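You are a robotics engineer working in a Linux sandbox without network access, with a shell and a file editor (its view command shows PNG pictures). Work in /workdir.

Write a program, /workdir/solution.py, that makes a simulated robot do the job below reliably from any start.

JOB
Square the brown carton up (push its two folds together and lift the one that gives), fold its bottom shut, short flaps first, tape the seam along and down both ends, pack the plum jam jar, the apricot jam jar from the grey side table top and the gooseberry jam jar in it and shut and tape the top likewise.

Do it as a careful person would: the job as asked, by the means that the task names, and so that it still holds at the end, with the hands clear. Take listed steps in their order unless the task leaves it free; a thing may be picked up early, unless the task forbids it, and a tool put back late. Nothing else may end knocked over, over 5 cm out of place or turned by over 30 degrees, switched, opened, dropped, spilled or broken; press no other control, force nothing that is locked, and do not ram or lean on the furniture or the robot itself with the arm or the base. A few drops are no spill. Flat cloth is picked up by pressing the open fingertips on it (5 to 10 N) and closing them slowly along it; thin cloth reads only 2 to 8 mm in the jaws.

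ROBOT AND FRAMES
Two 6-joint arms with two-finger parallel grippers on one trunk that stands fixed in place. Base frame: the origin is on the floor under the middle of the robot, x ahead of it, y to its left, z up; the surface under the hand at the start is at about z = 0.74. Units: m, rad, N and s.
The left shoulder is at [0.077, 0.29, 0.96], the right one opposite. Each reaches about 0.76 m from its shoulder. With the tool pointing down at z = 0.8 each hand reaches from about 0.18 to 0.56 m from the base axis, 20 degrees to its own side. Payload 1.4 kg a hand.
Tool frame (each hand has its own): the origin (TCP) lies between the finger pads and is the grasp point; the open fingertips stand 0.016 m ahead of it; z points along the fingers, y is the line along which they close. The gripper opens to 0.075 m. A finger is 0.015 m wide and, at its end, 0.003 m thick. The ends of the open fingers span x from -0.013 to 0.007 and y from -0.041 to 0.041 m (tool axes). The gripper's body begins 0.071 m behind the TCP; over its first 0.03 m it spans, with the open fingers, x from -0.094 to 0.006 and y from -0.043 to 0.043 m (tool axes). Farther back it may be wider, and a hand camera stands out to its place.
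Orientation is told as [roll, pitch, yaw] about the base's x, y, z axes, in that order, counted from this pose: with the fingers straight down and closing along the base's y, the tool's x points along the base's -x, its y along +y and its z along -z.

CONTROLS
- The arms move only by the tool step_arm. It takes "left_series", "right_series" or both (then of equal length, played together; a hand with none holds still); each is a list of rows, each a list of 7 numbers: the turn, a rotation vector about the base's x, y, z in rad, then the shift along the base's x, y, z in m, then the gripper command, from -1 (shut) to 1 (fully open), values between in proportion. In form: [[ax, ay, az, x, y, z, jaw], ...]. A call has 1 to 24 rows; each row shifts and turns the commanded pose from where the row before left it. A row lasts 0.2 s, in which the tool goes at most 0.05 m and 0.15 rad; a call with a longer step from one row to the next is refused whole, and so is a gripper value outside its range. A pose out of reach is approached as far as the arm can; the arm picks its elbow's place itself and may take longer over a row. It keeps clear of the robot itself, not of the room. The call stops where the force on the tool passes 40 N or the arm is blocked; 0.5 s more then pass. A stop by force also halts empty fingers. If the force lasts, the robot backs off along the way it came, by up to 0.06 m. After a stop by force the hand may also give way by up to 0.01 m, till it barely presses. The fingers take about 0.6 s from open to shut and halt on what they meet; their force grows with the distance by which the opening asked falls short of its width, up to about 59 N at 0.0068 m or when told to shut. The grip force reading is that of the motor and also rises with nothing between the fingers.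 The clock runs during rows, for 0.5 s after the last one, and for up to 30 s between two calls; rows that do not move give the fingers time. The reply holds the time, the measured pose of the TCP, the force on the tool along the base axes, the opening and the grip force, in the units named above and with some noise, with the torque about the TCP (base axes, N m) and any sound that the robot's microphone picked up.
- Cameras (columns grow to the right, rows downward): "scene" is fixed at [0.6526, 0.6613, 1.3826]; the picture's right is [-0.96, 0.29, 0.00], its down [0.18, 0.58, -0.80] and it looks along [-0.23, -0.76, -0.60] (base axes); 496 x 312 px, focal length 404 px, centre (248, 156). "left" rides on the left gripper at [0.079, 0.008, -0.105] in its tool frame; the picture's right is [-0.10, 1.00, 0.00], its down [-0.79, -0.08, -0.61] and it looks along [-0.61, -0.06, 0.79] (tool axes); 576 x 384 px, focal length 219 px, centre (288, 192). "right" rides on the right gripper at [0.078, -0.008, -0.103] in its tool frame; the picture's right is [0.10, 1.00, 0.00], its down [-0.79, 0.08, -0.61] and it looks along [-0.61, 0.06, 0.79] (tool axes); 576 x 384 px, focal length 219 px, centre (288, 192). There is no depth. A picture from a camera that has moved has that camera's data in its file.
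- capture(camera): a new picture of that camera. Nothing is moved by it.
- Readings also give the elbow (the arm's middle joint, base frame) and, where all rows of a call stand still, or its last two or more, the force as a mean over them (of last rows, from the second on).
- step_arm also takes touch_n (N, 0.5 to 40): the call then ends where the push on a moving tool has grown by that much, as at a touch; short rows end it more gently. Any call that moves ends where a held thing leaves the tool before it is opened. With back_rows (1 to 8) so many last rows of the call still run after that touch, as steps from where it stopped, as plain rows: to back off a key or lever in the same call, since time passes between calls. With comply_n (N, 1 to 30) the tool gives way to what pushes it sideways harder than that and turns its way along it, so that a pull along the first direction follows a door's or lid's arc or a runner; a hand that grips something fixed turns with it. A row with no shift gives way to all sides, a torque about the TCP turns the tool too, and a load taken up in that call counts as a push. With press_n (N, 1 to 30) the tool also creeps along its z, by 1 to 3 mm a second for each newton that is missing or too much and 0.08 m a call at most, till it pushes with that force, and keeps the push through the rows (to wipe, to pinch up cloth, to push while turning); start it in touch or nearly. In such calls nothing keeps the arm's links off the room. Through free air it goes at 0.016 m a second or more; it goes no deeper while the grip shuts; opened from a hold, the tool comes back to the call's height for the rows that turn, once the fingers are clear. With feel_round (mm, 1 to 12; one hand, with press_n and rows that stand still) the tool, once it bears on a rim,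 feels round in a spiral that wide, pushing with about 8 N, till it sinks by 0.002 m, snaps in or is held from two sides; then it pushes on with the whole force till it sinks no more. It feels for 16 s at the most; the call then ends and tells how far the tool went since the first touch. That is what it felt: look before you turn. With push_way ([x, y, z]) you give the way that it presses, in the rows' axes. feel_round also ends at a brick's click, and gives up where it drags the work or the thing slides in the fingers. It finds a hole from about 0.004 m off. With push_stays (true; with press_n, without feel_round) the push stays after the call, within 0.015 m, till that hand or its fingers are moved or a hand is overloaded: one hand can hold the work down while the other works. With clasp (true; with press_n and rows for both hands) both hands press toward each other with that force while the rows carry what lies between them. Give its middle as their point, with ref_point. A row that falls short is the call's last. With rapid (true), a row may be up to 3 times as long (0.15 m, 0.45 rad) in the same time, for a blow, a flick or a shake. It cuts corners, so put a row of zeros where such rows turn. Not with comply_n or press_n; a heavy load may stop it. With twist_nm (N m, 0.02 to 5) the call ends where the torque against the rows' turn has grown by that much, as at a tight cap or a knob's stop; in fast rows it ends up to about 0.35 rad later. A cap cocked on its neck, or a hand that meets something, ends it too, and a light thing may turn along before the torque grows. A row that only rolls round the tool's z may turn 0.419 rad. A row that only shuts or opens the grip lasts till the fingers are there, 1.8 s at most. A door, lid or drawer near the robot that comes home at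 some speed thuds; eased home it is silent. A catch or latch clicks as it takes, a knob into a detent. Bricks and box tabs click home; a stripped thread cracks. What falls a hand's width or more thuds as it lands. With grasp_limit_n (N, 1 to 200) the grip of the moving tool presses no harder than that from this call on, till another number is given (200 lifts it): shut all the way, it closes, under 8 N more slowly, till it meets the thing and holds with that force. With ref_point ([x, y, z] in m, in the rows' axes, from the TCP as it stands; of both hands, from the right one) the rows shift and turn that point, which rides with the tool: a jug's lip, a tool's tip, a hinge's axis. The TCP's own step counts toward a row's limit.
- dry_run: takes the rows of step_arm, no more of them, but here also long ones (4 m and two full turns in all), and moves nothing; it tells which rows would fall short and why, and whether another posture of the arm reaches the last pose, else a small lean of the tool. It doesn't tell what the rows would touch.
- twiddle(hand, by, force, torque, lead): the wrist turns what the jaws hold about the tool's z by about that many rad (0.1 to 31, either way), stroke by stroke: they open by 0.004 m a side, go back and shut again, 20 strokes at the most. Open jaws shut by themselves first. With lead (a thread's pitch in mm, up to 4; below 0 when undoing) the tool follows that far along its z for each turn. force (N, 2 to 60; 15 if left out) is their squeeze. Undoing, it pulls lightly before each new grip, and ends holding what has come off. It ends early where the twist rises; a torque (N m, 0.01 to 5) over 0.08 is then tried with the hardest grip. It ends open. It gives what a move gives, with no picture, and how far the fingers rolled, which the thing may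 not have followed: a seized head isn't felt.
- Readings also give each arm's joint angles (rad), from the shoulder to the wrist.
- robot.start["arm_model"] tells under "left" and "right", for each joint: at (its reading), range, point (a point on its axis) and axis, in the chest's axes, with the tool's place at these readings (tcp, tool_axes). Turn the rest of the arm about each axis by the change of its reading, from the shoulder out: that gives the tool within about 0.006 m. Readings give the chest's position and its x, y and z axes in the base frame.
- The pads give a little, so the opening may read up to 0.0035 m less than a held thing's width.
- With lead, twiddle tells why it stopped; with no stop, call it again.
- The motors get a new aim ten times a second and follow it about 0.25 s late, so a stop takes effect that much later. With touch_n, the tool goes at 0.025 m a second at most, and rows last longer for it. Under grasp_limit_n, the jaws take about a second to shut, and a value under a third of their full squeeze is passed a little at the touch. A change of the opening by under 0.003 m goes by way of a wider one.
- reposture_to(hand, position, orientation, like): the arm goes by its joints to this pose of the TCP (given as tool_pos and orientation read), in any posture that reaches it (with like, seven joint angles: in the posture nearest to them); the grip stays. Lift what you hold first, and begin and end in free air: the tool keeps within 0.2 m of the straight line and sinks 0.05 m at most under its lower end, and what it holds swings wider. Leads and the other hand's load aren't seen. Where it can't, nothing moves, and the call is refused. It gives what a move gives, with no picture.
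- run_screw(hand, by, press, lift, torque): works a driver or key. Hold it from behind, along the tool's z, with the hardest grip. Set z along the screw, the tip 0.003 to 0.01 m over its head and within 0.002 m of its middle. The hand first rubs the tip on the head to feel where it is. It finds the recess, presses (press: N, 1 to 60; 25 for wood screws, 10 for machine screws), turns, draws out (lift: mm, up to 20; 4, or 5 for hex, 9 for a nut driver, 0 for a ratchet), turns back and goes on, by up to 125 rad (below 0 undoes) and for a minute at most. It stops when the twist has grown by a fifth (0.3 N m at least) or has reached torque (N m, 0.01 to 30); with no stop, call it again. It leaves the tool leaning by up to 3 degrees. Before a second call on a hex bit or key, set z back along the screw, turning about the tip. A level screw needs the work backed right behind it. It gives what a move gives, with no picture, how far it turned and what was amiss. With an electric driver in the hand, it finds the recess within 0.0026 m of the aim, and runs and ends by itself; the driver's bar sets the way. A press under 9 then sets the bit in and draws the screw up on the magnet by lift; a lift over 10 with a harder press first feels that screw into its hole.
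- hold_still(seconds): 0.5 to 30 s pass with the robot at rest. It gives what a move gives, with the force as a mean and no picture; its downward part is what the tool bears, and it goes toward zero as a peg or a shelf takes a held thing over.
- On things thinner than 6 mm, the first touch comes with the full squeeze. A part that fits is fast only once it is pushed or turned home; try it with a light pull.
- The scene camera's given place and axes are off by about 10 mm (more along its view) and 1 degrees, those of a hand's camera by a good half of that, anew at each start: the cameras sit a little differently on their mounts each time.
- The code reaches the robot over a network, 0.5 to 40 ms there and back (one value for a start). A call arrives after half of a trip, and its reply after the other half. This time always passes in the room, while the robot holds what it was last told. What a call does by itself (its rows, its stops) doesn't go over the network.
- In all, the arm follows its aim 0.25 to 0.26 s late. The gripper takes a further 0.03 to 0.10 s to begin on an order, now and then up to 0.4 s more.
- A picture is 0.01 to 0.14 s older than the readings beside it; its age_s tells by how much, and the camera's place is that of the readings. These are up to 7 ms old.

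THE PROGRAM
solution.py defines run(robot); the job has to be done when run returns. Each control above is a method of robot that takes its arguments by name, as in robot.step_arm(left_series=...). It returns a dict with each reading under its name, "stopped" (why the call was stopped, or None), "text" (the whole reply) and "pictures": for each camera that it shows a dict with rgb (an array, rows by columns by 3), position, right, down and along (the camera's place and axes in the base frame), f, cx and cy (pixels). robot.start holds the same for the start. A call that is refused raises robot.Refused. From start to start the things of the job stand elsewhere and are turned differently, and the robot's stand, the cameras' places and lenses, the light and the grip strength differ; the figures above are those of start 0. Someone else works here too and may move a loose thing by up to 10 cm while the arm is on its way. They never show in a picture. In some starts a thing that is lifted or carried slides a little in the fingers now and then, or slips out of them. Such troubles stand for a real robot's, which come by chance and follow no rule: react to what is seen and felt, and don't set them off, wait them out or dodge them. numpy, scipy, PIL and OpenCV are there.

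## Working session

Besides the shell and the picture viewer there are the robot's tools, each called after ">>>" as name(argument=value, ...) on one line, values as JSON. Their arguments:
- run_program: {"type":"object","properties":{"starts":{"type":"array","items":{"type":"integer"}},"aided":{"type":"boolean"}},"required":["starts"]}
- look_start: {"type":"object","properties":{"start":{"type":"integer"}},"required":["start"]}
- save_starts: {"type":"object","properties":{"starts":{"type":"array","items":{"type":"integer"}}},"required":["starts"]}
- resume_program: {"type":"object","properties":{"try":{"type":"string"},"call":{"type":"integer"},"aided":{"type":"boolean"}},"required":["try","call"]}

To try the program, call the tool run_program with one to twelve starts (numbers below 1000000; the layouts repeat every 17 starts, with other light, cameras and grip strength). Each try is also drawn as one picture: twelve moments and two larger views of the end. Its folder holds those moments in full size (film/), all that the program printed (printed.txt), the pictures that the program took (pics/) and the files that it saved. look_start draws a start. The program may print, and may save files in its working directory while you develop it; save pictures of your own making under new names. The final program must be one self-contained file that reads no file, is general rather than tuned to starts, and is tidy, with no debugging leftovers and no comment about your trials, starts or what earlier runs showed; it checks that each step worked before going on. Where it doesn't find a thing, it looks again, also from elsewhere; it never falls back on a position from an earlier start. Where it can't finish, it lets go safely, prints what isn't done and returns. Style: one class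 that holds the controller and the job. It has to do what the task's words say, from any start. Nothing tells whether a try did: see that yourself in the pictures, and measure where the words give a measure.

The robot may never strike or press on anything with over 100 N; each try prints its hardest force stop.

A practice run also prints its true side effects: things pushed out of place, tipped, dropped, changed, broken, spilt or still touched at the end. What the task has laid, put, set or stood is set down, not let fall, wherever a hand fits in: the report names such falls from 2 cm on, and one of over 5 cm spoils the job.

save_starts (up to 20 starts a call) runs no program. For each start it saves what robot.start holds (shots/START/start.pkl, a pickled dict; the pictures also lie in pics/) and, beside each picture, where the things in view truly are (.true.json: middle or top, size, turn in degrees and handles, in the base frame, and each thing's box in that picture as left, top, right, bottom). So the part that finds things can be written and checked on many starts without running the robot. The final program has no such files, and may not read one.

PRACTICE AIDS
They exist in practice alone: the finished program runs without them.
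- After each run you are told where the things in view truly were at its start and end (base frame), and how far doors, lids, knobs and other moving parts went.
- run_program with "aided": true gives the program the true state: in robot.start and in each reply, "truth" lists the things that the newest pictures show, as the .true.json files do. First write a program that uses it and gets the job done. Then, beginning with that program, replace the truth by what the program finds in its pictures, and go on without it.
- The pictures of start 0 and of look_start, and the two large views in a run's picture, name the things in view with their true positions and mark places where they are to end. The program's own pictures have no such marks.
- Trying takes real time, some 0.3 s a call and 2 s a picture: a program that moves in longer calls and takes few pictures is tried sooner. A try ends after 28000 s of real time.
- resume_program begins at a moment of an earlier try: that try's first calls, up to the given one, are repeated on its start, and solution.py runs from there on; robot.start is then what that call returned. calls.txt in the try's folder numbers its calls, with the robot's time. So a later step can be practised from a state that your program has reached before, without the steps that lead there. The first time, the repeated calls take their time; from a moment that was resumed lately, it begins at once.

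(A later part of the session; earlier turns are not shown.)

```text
truly, at the end (base frame, m): brown carton middle [0.484, -0.036, 0.79], turned -47.0 degrees; red tape gun middle [0.261, -0.467, 0.769], turned 17.0 degrees; brown carton back wall middle [0.384, -0.139, 0.79], turned to 92.8 degrees (shut 90.0, open 0.0); brown carton back top flap middle [0.41, -0.115, 0.838], turned to 90.1 degrees (shut 90.0, open 0.0); brown carton right top flap middle [0.478, -0.137, 0.834], turned to 90.5 degrees (shut 90.0, open 0.0); brown carton right wall middle [0.503, -0.162, 0.79], turned to 87.2 degrees (shut 90.0, open 0.0); brown carton back bottom flap middle [0.41, -0.115, 0.742], turned to 90.0 degrees (shut 90.0, open 0.0); brown carton left top flap middle [0.389, -0.039, 0.834], turned to 89.9 degrees (shut 90.0, open 0.0); brown carton front top flap middle [0.458, -0.061, 0.838], turned to 90.2 degrees (shut 90.0, open 0.0); carton leaflet middle [0.67, -0.292, 0.873], turned -131.0 degrees; light switch rocker middle [0.66, -0.518, 1.193], turned to 7.0 degrees (shut -7.0, open 7.0)
truly, parts that move: brown carton back bottom flap turns from 90 (shut) to 0 (open) degrees: 0 at the start, -1.5 to 90.5 on the way, 90 at the end; brown carton back wall turns from 90 (shut) to 0 (open) degrees: 178 at the start, 46.4 to 178 on the way, 92.8 at the end; brown carton right bottom flap turns from 90 (shut) to 0 (open) degrees: -0 at the start, -0 to 154.1 on the way, 89.7 at the end; brown carton front bottom flap turns from 90 (shut) to 0 (open) degrees: 0 at the start, -0.1 to 90.4 on the way, 90 at the end; brown carton back top flap turns from 90 (shut) to 0 (open) degrees: 0 at the start, -1.5 to 90.4 on the way, 90.1 at the end; brown carton left bottom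 flap turns from 90 (shut) to 0 (open) degrees: 0 at the start, 0 to 153.8 on the way, 89.7 at the end; brown carton left wall turns from 90 (shut) to 0 (open) degrees: 2 at the start, 2 to 133.6 on the way, 87.2 at the end; brown carton front top flap turns from 90 (shut) to 0 (open) degrees: 0 at the start, -4 to 90.3 on the way, 90.2 at the end
Done: the carton holds 3 jars and is taped at both ends.

start 65: the program ran to its end; ended at 1280 s after 727 calls; force stops 0; side effects: none; picture: runs/091_start65/film.png
truly, at the start (base frame, m): brown carton middle [0.428, -0.23, 0.742], turned -135.0 degrees; plum jam jar middle [0.648, 0.025, 0.771], turned -31.0 degrees; brown carton inside top [0.398, -0.2, 0.813], turned -135.0 degrees; apricot jam jar middle [0.463, -0.077, 0.771], turned 134.0 degrees; gooseberry jam jar middle [0.737, -0.074, 0.771], turned -44.0 degrees; brown carton back bottom flap middle [0.27, -0.269, 0.751], turned to 0.0 degrees (shut 90.0, open 0.0); brown carton back wall middle [0.329, -0.329, 0.751], turned to 178.0 degrees (shut 90.0, open 0.0); brown carton right bottom flap middle [0.251, -0.294, 0.744], turned to -0.0 degrees (shut 90.0, open 0.0); brown carton front bottom flap middle [0.369, -0.171, 0.742], turned to 0.0 degrees (shut 90.0, open 0.0); brown carton left bottom flap middle [0.393, -0.152, 0.748], turned to 0.0 degrees (shut 90.0, open 0.0); brown carton back top flap middle [0.388, -0.388, 0.751], turned to 0.0 degrees (shut 90.0, open 0.0); brown carton left wall middle [0.449, -0.209, 0.748], turned to 2.0 degrees (shut 90.0, open 0.0); brown carton front top flap middle [0.487, -0.289, 0.742], turned to 0.0 degrees (shut 90.0, open 0.0); brown carton left top flap middle [0.506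, -0.265, 0.748], turned to 0.0 degrees (shut 90.0, open 0.0); red tape gun middle [0.237, -0.546, 0.769], turned -39.0 degrees; carton leaflet middle [0.597, -0.498, 0.873], turned -135.0 degrees
truly, at the end (base frame, m): brown carton middle [0.403, -0.19, 0.79], turned 132.0 degrees; red tape gun middle [0.207, -0.567, 0.769], turned 3.0 degrees; brown carton front top flap middle [0.429, -0.166, 0.838], turned to 90.2 degrees (shut 90.0, open 0.0); carton leaflet middle [0.597, -0.498, 0.873], turned -135.0 degrees; brown carton right top flap middle [0.41, -0.089, 0.834], turned to 89.9 degrees (shut 90.0, open 0.0); brown carton back top flap middle [0.478, -0.113, 0.838], turned to 90.3 degrees (shut 90.0, open 0.0); brown carton right wall middle [0.385, -0.064, 0.79], turned to 87.2 degrees (shut 90.0, open 0.0); brown carton back wall middle [0.504, -0.089, 0.79], turned to 92.8 degrees (shut 90.0, open 0.0)
truly, parts that move: brown carton back bottom flap turns from 90 (shut) to 0 (open) degrees: 0 at the start, -1.8 to 90.4 on the way, 90 at the end; brown carton back wall turns from 90 (shut) to 0 (open) degrees: 178 at the start, 45 to 178 on the way, 92.8 at the end; brown carton right bottom flap turns from 90 (shut) to 0 (open) degrees: -0 at the start, -0 to 154.8 on the way, 89.7 at the end; brown carton front bottom flap turns from 90 (shut) to 0 (open) degrees: 0 at the start, -1.6 to 90.5 on the way, 90 at the end; brown carton left bottom flap turns from 90 (shut) to 0 (open) degrees: 0 at the start, 0 to 156.5 on the way, 89.8 at the end; brown carton back top flap turns from 90 (shut) to 0 (open) degrees: 0 at the start, -3.2 to 90.3 on the way, 90.3 at the end; brown carton left wall turns from 90 (shut) to 0 (open) degrees: 2 at the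 start, 2 to 135 on the way, 87.2 at the end; brown carton front top flap turns from 90 (shut) to 0 (open) degrees: 0 at the start, -1.3 to 90.4 on the way, 90.2 at the end
Trying again: the carton slipped from between the fingertips.
Done: the carton holds 3 jars and is taped at both ends.

start 67: the program ran to its end; ended at 1313 s after 738 calls; force stops 0; side effects: none; picture: runs/091_start67/film.png
truly, at the start (base frame, m): brown carton middle [0.416, -0.263, 0.742], turned -141.0 degrees; plum jam jar middle [0.561, -0.167, 0.771], turned 132.0 degrees; brown carton inside top [0.39, -0.231, 0.813], turned -141.0 degrees; apricot jam jar middle [0.782, -0.21, 0.771], turned -147.0 degrees; gooseberry jam jar middle [0.557, -0.038, 0.771], turned 15.0 degrees; brown carton back wall middle [0.307, -0.351, 0.751], turned to 178.0 degrees (shut 90.0, open 0.0); brown carton back bottom flap middle [0.254, -0.285, 0.751], turned to 0.0 degrees (shut 90.0, open 0.0); brown carton front bottom flap middle [0.364, -0.198, 0.742], turned to 0.0 degrees (shut 90.0, open 0.0); brown carton right bottom flap middle [0.233, -0.307, 0.744], turned to -0.0 degrees (shut 90.0, open 0.0); brown carton left wall middle [0.44, -0.245, 0.748], turned to 2.0 degrees (shut 90.0, open 0.0); brown carton left bottom flap middle [0.39, -0.182, 0.748], turned to 0.0 degrees (shut 90.0, open 0.0); brown carton back top flap middle [0.359, -0.416, 0.751], turned to 0.0 degrees (shut 90.0, open 0.0); brown carton front top flap middle [0.468, -0.329, 0.742], turned to 0.0 degrees (shut 90.0, open 0.0); brown carton left top flap middle [0.489, -0.307, 0.748], turned to 0.0 degrees (shut 90.0, open 0.0); carton leaflet middle [0.563, -0.512, 0.873], turned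 -131.0 degrees
truly, at the end (base frame, m): brown carton middle [0.512, -0.139, 0.79], turned -49.0 degrees; brown carton back wall middle [0.408, -0.238, 0.79], turned to 92.7 degrees (shut 90.0, open 0.0); brown carton back top flap middle [0.435, -0.215, 0.838], turned to 90.2 degrees (shut 90.0, open 0.0); red tape gun middle [0.21, -0.677, 0.769], turned 5.0 degrees; carton leaflet middle [0.563, -0.512, 0.873], turned -131.0 degrees; brown carton left top flap middle [0.418, -0.138, 0.834], turned to 89.9 degrees (shut 90.0, open 0.0); brown carton front top flap middle [0.485, -0.162, 0.838], turned to 90.2 degrees (shut 90.0, open 0.0); brown carton left wall middle [0.393, -0.112, 0.79], turned to 87.3 degrees (shut 90.0, open 0.0)
truly, parts that move: brown carton back wall turns from 90 (shut) to 0 (open) degrees: 178 at the start, 46.3 to 178 on the way, 92.7 at the end; brown carton back bottom flap turns from 90 (shut) to 0 (open) degrees: 0 at the start, -1.7 to 90.5 on the way, 90 at the end; brown carton front bottom flap turns from 90 (shut) to 0 (open) degrees: 0 at the start, -1.4 to 90.4 on the way, 90 at the end; brown carton right bottom flap turns from 90 (shut) to 0 (open) degrees: -0 at the start, -0 to 154.5 on the way, 90.9 at the end; brown carton left wall turns from 90 (shut) to 0 (open) degrees: 2 at the start, 2 to 133.7 on the way, 87.3 at the end; brown carton left bottom flap turns from 90 (shut) to 0 (open) degrees: 0 at the start, 0 to 152.6 on the way, 89.7 at the end; brown carton back top flap turns from 90 (shut) to 0 (open) degrees: 0 at the start, -1.5 to 90.4 on the way, 90.2 at the end; brown carton front top flap turns from 90 (shut) to 0 (open) degrees: 0 at the start, -1 to 90.3 on the way, 90.2 at the end
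Done: the carton holds 3 jars and is taped at both ends.

start 68: the program ran to its end; ended at 1342 s after 770 calls; force stops 0; side effects: none; picture: runs/091_start68/film.png
truly, at the start (base frame, m): brown carton middle [0.425, -0.12, 0.742], turned -135.0 degrees; plum jam jar middle [0.693, 0.174, 0.771], turned -81.0 degrees; brown carton inside top [0.395, -0.09, 0.813], turned -135.0 degrees; apricot jam jar middle [0.568, 0.063, 0.771], turned 64.0 degrees; gooseberry jam jar middle [0.657, -0.061, 0.771], turned 150.0 degrees; brown carton back bottom flap middle [0.267, -0.159, 0.751], turned to 0.0 degrees (shut 90.0, open 0.0); brown carton back wall middle [0.326, -0.218, 0.751], turned to 178.0 degrees (shut 90.0, open 0.0); brown carton front bottom flap middle [0.366, -0.06, 0.742], turned to 0.0 degrees (shut 90.0, open 0.0); brown carton left bottom flap middle [0.39, -0.042, 0.748], turned to 0.0 degrees (shut 90.0, open 0.0); brown carton left wall middle [0.446, -0.099, 0.748], turned to 2.0 degrees (shut 90.0, open 0.0); brown carton back top flap middle [0.385, -0.278, 0.751], turned to 0.0 degrees (shut 90.0, open 0.0); brown carton front top flap middle [0.484, -0.179, 0.742], turned to 0.0 degrees (shut 90.0, open 0.0); brown carton left top flap middle [0.503, -0.155, 0.748], turned to 0.0 degrees (shut 90.0, open 0.0); red tape gun middle [0.247, -0.416, 0.769], turned -40.0 degrees; carton leaflet middle [0.632, -0.392, 0.873], turned -135.0 degrees
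truly, at the end (base frame, m): brown carton middle [0.371, -0.15, 0.79], turned 133.0 degrees; red tape gun middle [0.25, -0.481, 0.769], turned 11.0 degrees; brown carton front top flap middle [0.397, -0.125, 0.838], turned to 90.3 degrees (shut 90.0, open 0.0); brown carton left top flap middle [0.465, -0.148, 0.833], turned to 91.1 degrees (shut 90.0, open 0.0); brown carton left wall middle [0.491, -0.172, 0.79], turned to 87.2 degrees (shut 90.0, open 0.0); carton leaflet middle [0.632, -0.392, 0.873], turned -135.0 degrees; brown carton right top flap middle [0.377, -0.049, 0.834], turned to 89.9 degrees (shut 90.0, open 0.0); brown carton back top flap middle [0.445, -0.071, 0.838], turned to 90.2 degrees (shut 90.0, open 0.0)
truly, parts that move: brown carton back bottom flap turns from 90 (shut) to 0 (open) degrees: 0 at the start, -5.4 to 90.4 on the way, 90 at the end; brown carton back wall turns from 90 (shut) to 0 (open) degrees: 178 at the start, 45.3 to 178 on the way, 92.8 at the end; brown carton front bottom flap turns from 90 (shut) to 0 (open) degrees: 0 at the start, -5.5 to 90.5 on the way, 90 at the end; brown carton left bottom flap turns from 90 (shut) to 0 (open) degrees: 0 at the start, 0 to 152.9 on the way, 90.1 at the end; brown carton left wall turns from 90 (shut) to 0 (open) degrees: 2 at the start, 2 to 134.7 on the way, 87.2 at the end; brown carton back top flap turns from 90 (shut) to 0 (open) degrees: 0 at the start, -2.4 to 90.3 on the way, 90.2 at the end; brown carton front top flap turns from 90 (shut) to 0 (open) degrees: 0 at the start, -2.6 to 90.4 on the way, 90.3 at the end; brown carton left top flap turns from 90 (shut) to 0 (open) degrees: 0 at the start, -0.4 to 151.6 on the way, 91.1 at the end
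Trying again: the carton slipped from between the fingertips.
Trying again: the fingers missed the flap.
Done: the carton holds 3 jars and is taped at both ends.

start 69: the program ran to its end; ended at 1030 s after 618 calls; force stops 0; side effects: none; picture: runs/091_start69/film.png
truly, at the start (base frame, m): brown carton middle [0.44, -0.166, 0.742], turned -133.0 degrees; plum jam jar middle [0.668, -0.147, 0.771], turned -155.0 degrees; brown carton inside top [0.409, -0.138, 0.813], turned -133.0 degrees; apricot jam jar middle [0.592, -0.074, 0.771], turned -177.0 degrees; gooseberry jam jar middle [0.632, -0.249, 0.771], turned 168.0 degrees; brown carton back wall middle [0.344, -0.269, 0.751], turned to 178.0 degrees (shut 90.0, open 0.0); brown carton back bottom flap middle [0.283, -0.212, 0.751], turned to 0.0 degrees (shut 90.0, open 0.0); brown carton right bottom flap middle [0.265, -0.236, 0.744], turned to -0.0 degrees (shut 90.0, open 0.0); brown carton back top flap middle [0.406, -0.326, 0.751], turned to 0.0 degrees (shut 90.0, open 0.0); brown carton front bottom flap middle [0.378, -0.109, 0.742], turned to 0.0 degrees (shut 90.0, open 0.0); brown carton left bottom flap middle [0.402, -0.09, 0.748], turned to 0.0 degrees (shut 90.0, open 0.0); brown carton left wall middle [0.46, -0.144, 0.748], turned to 2.0 degrees (shut 90.0, open 0.0); brown carton front top flap middle [0.501, -0.224, 0.742], turned to 0.0 degrees (shut 90.0, open 0.0); brown carton left top flap middle [0.519, -0.199, 0.748], turned to 0.0 degrees (shut 90.0, open 0.0); red tape gun middle [0.233, -0.456, 0.769], turned -39.0 degrees; carton leaflet middle [0.632, -0.462, 0.873], turned -135.0 degrees
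truly, at the end (base frame, m): brown carton middle [0.392, -0.177, 0.79], turned 132.0 degrees; plum jam jar middle [0.412, -0.341, 0.771], turned -153.0 degrees; apricot jam jar middle [0.704, 0.099, 0.771], turned -142.0 degrees; gooseberry jam jar middle [0.617, 0.044, 0.771], turned -166.0 degrees; red tape gun middle [0.243, -0.524, 0.769], turned 18.0 degrees; brown carton front top flap middle [0.391, -0.177, 0.874], turned to -1.4 degrees (shut 90.0, open 0.0); brown carton left top flap middle [0.511, -0.203, 0.87], turned to 0.0 degrees (shut 90.0, open 0.0); brown carton left wall middle [0.511, -0.203, 0.79], turned to 87.2 degrees (shut 90.0, open 0.0); brown carton front bottom flap middle [0.419, -0.153, 0.742], turned to 90.3 degrees (shut 90.0, open 0.0); carton leaflet middle [0.632, -0.462, 0.873], turned -135.0 degrees; brown carton right top flap middle [0.376, -0.051, 0.87], turned to 1.1 degrees (shut 90.0, open 0.0); brown carton left bottom flap middle [0.486, -0.177, 0.746], turned to 90.5 degrees (shut 90.0, open 0.0); brown carton back top flap middle [0.494, -0.077, 0.874], turned to 1.4 degrees (shut 90.0, open 0.0); brown carton right wall middle [0.376, -0.051, 0.79], turned to 87.2 degrees (shut 90.0, open 0.0); brown carton right bottom flap middle [0.401, -0.076, 0.746], turned to 90.0 degrees (shut 90.0, open 0.0); brown carton back bottom flap middle [0.468, -0.1, 0.742], turned to 90.1 degrees (shut 90.0, open 0.0)
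truly, parts that move: brown carton back wall turns from 90 (shut) to 0 (open) degrees: 178 at the start, 45.2 to 178 on the way, 92.8 at the end; brown carton back bottom flap turns from 90 (shut) to 0 (open) degrees: 0 at the start, -4.2 to 90.4 on the way, 90.1 at the end; brown carton right bottom flap turns from 90 (shut) to 0 (open) degrees: -0 at the start, -0 to 153.1 on the way, 90 at the end; brown carton back top flap turns from 90 (shut) to 0 (open) degrees: 0 at the start, -2 to 6.4 on the way, 1.4 at the end; brown carton front bottom flap turns from 90 (shut) to 0 (open) degrees: 0 at the start, -5 to 90.4 on the way, 90.3 at the end; brown carton left bottom flap turns from 90 (shut) to 0 (open) degrees: 0 at the start, 0 to 153.3 on the way, 90.5 at the end; brown carton left wall turns from 90 (shut) to 0 (open) degrees: 2 at the start, 2 to 134.8 on the way, 87.2 at the end; brown carton front top flap turns from 90 (shut) to 0 (open) degrees: 0 at the start, -2.8 to 5.9 on the way, -1.4 at the end
Trying again: the right hand fell short of its aim.
Trying again: the plum jar is not to be seen.
Trying again: the plum jar is not to be seen.
Trying again: the plum jar is not to be seen.
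Trying again: the plum jar is not to be seen.
Stopped: the plum jar is not to be seen. Not done: packing the plum jam jar, packing the apricot jam jar, packing the gooseberry jam jar, looking at the packed carton, shutting and taping the top.

start 80: the program ran to its end; ended at 1314 s after 748 calls; force stops 0; side effects: none; picture: runs/091_start80/film.png
truly, at the start (base frame, m): plum jam jar middle [0.463, 0.022, 0.771], turned -134.0 degrees; brown carton inside top [0.312, -0.137, 0.813], turned -148.0 degrees; apricot jam jar middle [0.606, -0.069, 0.771], turned 139.0 degrees; gooseberry jam jar middle [0.46, -0.079, 0.771], turned -151.0 degrees; carton leaflet middle [0.529, -0.408, 0.873], turned -134.0 degrees; brown carton left top flap middle [0.402, -0.224, 0.748], turned to 0.0 degrees (shut 90.0, open 0.0); brown carton front top flap middle [0.379, -0.243, 0.742], turned to 0.0 degrees (shut 90.0, open 0.0); dish cloth middle [0.522, 0.494, 0.915], its own corners [[0.483, 0.5, 0.901], [0.484, 0.426, 0.903], [0.625, 0.45, 0.901], [0.492, 0.62, 0.901]], 39% lying open; brown carton back top flap middle [0.261, -0.318, 0.751], turned to 0.0 degrees (shut 90.0, open 0.0); brown carton left wall middle [0.36, -0.156, 0.748], turned to 2.0 degrees (shut 90.0, open 0.0); brown carton back wall middle [0.216, -0.247, 0.751], turned to 178.0 degrees (shut 90.0, open 0.0); brown carton left bottom flap middle [0.317, -0.089, 0.748], turned to 0.0 degrees (shut 90.0, open 0.0); brown carton front bottom flap middle [0.289, -0.102, 0.742], turned to 0.0 degrees (shut 90.0, open 0.0); brown carton back bottom flap middle [0.171, -0.176, 0.751], turned to 0.0 degrees (shut 90.0, open 0.0); red tape gun middle [0.127, -0.445, 0.769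], turned -39.0 degrees
truly, at the end (base frame, m): brown carton middle [0.465, -0.015, 0.79], turned -46.0 degrees; red tape gun middle [0.121, -0.516, 0.769], turned -13.0 degrees; carton leaflet middle [0.529, -0.408, 0.873], turned -134.0 degrees; light switch rocker middle [0.519, -0.589, 1.193], turned to 7.0 degrees (shut -7.0, open 7.0); brown carton back wall middle [0.366, -0.119, 0.79], turned to 92.7 degrees (shut 90.0, open 0.0); brown carton back top flap middle [0.391, -0.095, 0.838], turned to 90.2 degrees (shut 90.0, open 0.0); brown carton right top flap middle [0.46, -0.116, 0.834], turned to 90.6 degrees (shut 90.0, open 0.0); brown carton right wall middle [0.486, -0.141, 0.79], turned to 87.3 degrees (shut 90.0, open 0.0); brown carton front top flap middle [0.439, -0.04, 0.838], turned to 90.3 degrees (shut 90.0, open 0.0); brown carton left top flap middle [0.37, -0.019, 0.834], turned to 90.0 degrees (shut 90.0, open 0.0)
truly, parts that move: brown carton left top flap turns from 90 (shut) to 0 (open) degrees: 0 at the start, 0 to 103.9 on the way, 90 at the end; brown carton front top flap turns from 90 (shut) to 0 (open) degrees: 0 at the start, -2.2 to 90.3 on the way, 90.3 at the end; brown carton back top flap turns from 90 (shut) to 0 (open) degrees: 0 at the start, -1.4 to 90.4 on the way, 90.2 at the end; brown carton left wall turns from 90 (shut) to 0 (open) degrees: 2 at the start, 2 to 133.4 on the way, 87.3 at the end; brown carton back wall turns from 90 (shut) to 0 (open) degrees: 178 at the start, 46.6 to 178 on the way, 92.7 at the end; brown carton left bottom flap turns from 90 (shut) to 0 (open) degrees: 0 at the start, 0 to 151.1 on the way, 89.7 at the end; brown carton front bottom flap turns from 90 (shut) to 0 (open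) degrees: 0 at the start, -2.1 to 90.4 on the way, 90 at the end; brown carton back bottom flap turns from 90 (shut) to 0 (open) degrees: 0 at the start, -2.2 to 90.5 on the way, 90 at the end
Done: the carton holds 3 jars and is taped at both ends.
```

```bash
cd /workdir && cmp solution.py bak/solution_091.py && echo same && ls runs | grep 091 && cat t50.py && cat runs/091_start69/printed.txt | tail -40
```

```text
same
091_start55
091_start58
091_start59
091_start62
091_start65
091_start67
091_start68
091_start69
091_start74
091_start78
091_start80
091_start81
import sys,glob,os,re
from PIL import Image, ImageDraw
def pics(run):
    L=sorted((int(os.path.basename(p).split('_')[0]),p) for p in glob.glob(run+'/pics/*.png'))
    return L
rows=[]
for run in sys.argv[1:]:
    L=pics(run)
    # tape checks: a left picture after a gap of 30+ that follows a right picture, then a right picture
    found=[]
    for i in range(1,len(L)-1):
        if L[i][0]-L[i-1][0]>=30 and L[i][1].endswith('left.png') and L[i-1][1].endswith('right.png') and L[i+1][1].endswith('right.png') and L[i+1][0]-L[i][0]<8:
            found.append((L[i],L[i+1]))
    print(run,[(a[0],b[0]) for a,b in found])
    rows.append((run,[x for pair in found for x in pair]))
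W,H=384,256
n=max(len(r[1]) for r in rows)
im=Image.new('RGB',(W*n,H*len(rows)))
d=ImageDraw.Draw(im)
for j,(run,L) in enumerate(rows):
    for i,(k,p) in enumerate(L):
        im.paste(Image.open(p).convert('RGB').crop((96,20,480,276)),(i*W,j*H))
        d.text((i*W+3,j*H+3),run[-11:]+' %d'%k,fill=(255,0,0))
im.save('v/m.png')
Trying again: the right hand fell short of its aim.
Trying again: the plum jar is not to be seen.
Trying again: the plum jar is not to be seen.
Trying again: the plum jar is not to be seen.
Trying again: the plum jar is not to be seen.
Stopped: the plum jar is not to be seen. Not done: packing the plum jam jar, packing the apricot jam jar, packing the gooseberry jam jar, looking at the packed carton, shutting and taping the top.
```

```bash
cd /workdir && cat src/g_jars.py
```

```text
    # ------------------------------------------------------------ the jars

    def note_jar(self, name, foot):
        self.jars[name] = foot
        self.obstacles[name] = lambda P: post_distance(P, foot, JAR_RADIUS, foot[2] + JAR_HEIGHT)

    def note_packed(self, name, foot):
        self.jars[name] = foot
        self.packed.add(name)
        del self.obstacles[name]

    def jar_grips(self, hand, feet, hold):
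        """Poses over and round jars at some feet, with level jaws: the number of the foot, places, axes and cost."""
        tilt, height, short = hold
        k, askew = grid(np.arange(len(feet)), np.linspace(-0.9, 0.9, 7 if len(feet) > 1 else 37) * (1 if tilt else 2))
        R = leaning(bearing(feet[k] - shoulder(hand)) + askew, tilt, 0)
        p = feet[k] - short * np.cross(R[:, :, 1], UP)
        return k, p[:, None] + (height + vec(0.055, 0))[:, None] * UP, R[:, None], 0.2 * np.abs(askew)

    def plan_take(self, hand, name, hold):
        _, p, R, cost = self.jar_grips(hand, self.jars[name][None], hold)
        score, i = self.best(hand, p, R, cost, 0.075, 0.012, ignore=[name, 'arm'])
        return score, None if i is None else (p[i], R[i, 0])

    def take_jar(self, hand, name, hold):
        """Go for a jar, make sure from above that it still stands there, and lift it. Tells whether the hold suited."""
        moved = np.inf
        for _ in range(4):
            take = self.plan_take(hand, name, hold)[1]
            if take is None:
                return False
            if moved < 0.012:
                break
            self.travel(hand, take[0][0], take[1], jaw=1.0)
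            moved = self.refind_jar(name, hand)
        (above, around), R = take
        self.travel(hand, above, R)
        self.go(**{hand: [(around, R)]}, step=0.012)
        self.settle(hand, within=0.002)
        self.stay(5, jaws={hand: -1.0}); self.show(hand)
        if abs(self.width(hand) - 0.05) > 0.005:
            raise Slipped(f'the fingers missed the {name} jar')
        foot = (self.jars[name] - around) @ R
        middle = foot + JAR_HEIGHT / 2 * R[2]
        self.take_up(hand, name, 1.0, middle, foot, (*middle, 0.036))
        self.go(**{hand: [(above, R)]}, step=0.012); self.show(hand)
        return True

    def plan_move(self, name, spots, costs):
        """The best way to stand a jar on one of some spots, or None."""
        plans = []
        for hand, hold in product(HANDS, HOLDS):
            score, take = self.plan_take(hand, name, hold)
            if take and len(spots):
                k, p, R, cost = self.jar_grips(hand, spots, hold)
                more, i = self.best(hand, p, R, cost + costs[k], 0.075, ignore=[name, 'arm'])
                if i is not None:
                    plans.append((score + more - 0.3 * hold[0] - 60 * hold[2], (hand, hold, spots[k[i]], p[i], R[i, 0])))
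        return max(plans, key=lambda plan: plan[0], default=(0, None))[1]

    def move_jar(self, name, spots, costs):
        """Stand a jar on the best of some spots. Tells whether there was a way."""
        for _ in range(4):
            plan = self.plan_move(name, spots, costs)
            if plan is None:
                return False
            hand, hold, spot, (above, around), R = plan; print('move',name,hand,hold,f(self.jars[name],3),f(spot,3),'L',f((spot-self.leaflet[0])@self.leaflet[1],2))
            self.park(OTHER[hand])
            if self.take_jar(hand, name, hold):
                break
        else:
            raise Slipped(f'the {name} jar is not where it was')
        self.travel(hand, above, R)
        self.go(**{hand: [(around, R)]}, step=0.008)
        self.release(hand, 0.075)
        self.note_jar(name, spot)
        self.go(**{hand: [(above, R)]})
        self.refind_jar(name, hand)
        return True

    def free_spots(self, name):
        """Places on the table where a jar has room."""
        origin, axes, low, high = self.strip
        spots = origin + np.transpose(grid(*(np.arange(a + 0.04, b - 0.03, 0.025) for a, b in zip(low, high)), [0.0])) @ axes.T
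        middles = spots + 0.03 * UP
        room = [distance(middles) for other, distance in self.obstacles.items() if other != name] + [self.carton_distance(middles)]
        return spots[np.min(room, 0) > 0.055]

    def plan_packing(self, slot):
        """How high to hold a jar, and poses that take it over the flaps and down into its slot."""
        (top, way), (along, aside, facing) = self.seam(), slot
        across = np.cross(way, UP)
        foot = vec(*top[:2], TABLE + 2 * CARD) + along * way + aside * across
        inside = foot + 0.3 * (vec(*top[:2], foot[2]) + 0.02 * way - foot)
        height, ease, askew = grid((0.056, 0.061, 0.066), (0.1, 0.2, 0.3), (-0.1, 0, 0.1))
        feet = np.array([inside + 0.177 * UP, inside + 0.13 * UP, inside + 0.09 * UP, foot + 0.045 * UP, foot])
        R = frame(-UP, x=turn((facing + askew)[:, None] * UP) @ way)[:, None]
        R = eased('right', feet, R, (ease[:, None] * vec(1, 0.4, 0, 0, 0))[..., None])
        p = feet + height[:, None, None] * R[..., 2] * -1
        i = self.choose('the inside of the carton', 'right', p, R, 30 * height + ease + np.abs(askew), 0.06, 0.008,
                        ignore=['arm'], flaps={(wall, 'top'): -0.03 for wall in WALLS})
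        return height[i], list(zip(p[i], R[i])), foot

    def in_reach(self, name):
        return any(self.plan_take(hand, name, hold)[1] for hand, hold in product(HANDS, HOLDS))

    def fetch_jar(self, name):
        """Stand a jar where the right hand can take it from straight above; first those that bar the way to it."""
        for other in sorted(set(JARS) & set(self.obstacles), key=lambda other: np.linalg.norm(self.jars[other] - self.jars[name])):
            if other != name and not self.in_reach(name) and self.in_reach(other):
                self.fetch_jar(other)
        spots = self.free_spots(name)
        reach = np.linalg.norm((spots - shoulder('right'))[:, :2], axis=1)
        spots = spots[(reach > 0.28) & (reach < 0.47)]
        tight = np.min([distance(spots + 0.03 * UP) for distance in (*self.obstacles.values(), self.carton_distance)], 0)
        if not self.move_jar(name, spots, np.linalg.norm(spots - self.jars[name], axis=1) - 12 * np.minimum(tight, 0.1)):
            raise Unfinished(f'the {name} jar is out of reach')

    def pack_jar(self, name):
        if name in self.packed:
            return
        height, path, foot = self.plan_packing(SLOTS[len(self.packed)]); print('pack',name,height)
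        if np.linalg.norm((self.jars[name] - foot)[:2]) < 0.015:
            self.note_packed(name, foot)
            return
        if self.plan_take('right', name, (0.0, height, 0))[1] is None:
            self.fetch_jar(name)
        self.park('left')
        if not self.take_jar('right', name, (0.0, height, 0)):
            raise Slipped(f'the {name} jar is not where it was')
        self.travel('right', *path[0])
        self.settle('right', within=0.002)
        self.go(right=path[1:-1], step=0.01)
        self.settle('right', within=0.0015); self.show('right')
        self.go(right=path[-1:], step=0.007)
        if abs(self.width('right') - 0.05) > 0.005:
            raise Slipped(f'the {self.let_go("right")} slipped out of the fingers')
        self.release('right', 0.06)
        self.note_packed(name, foot)
        self.go(right=path[-2:0:-1], step=0.015)
```

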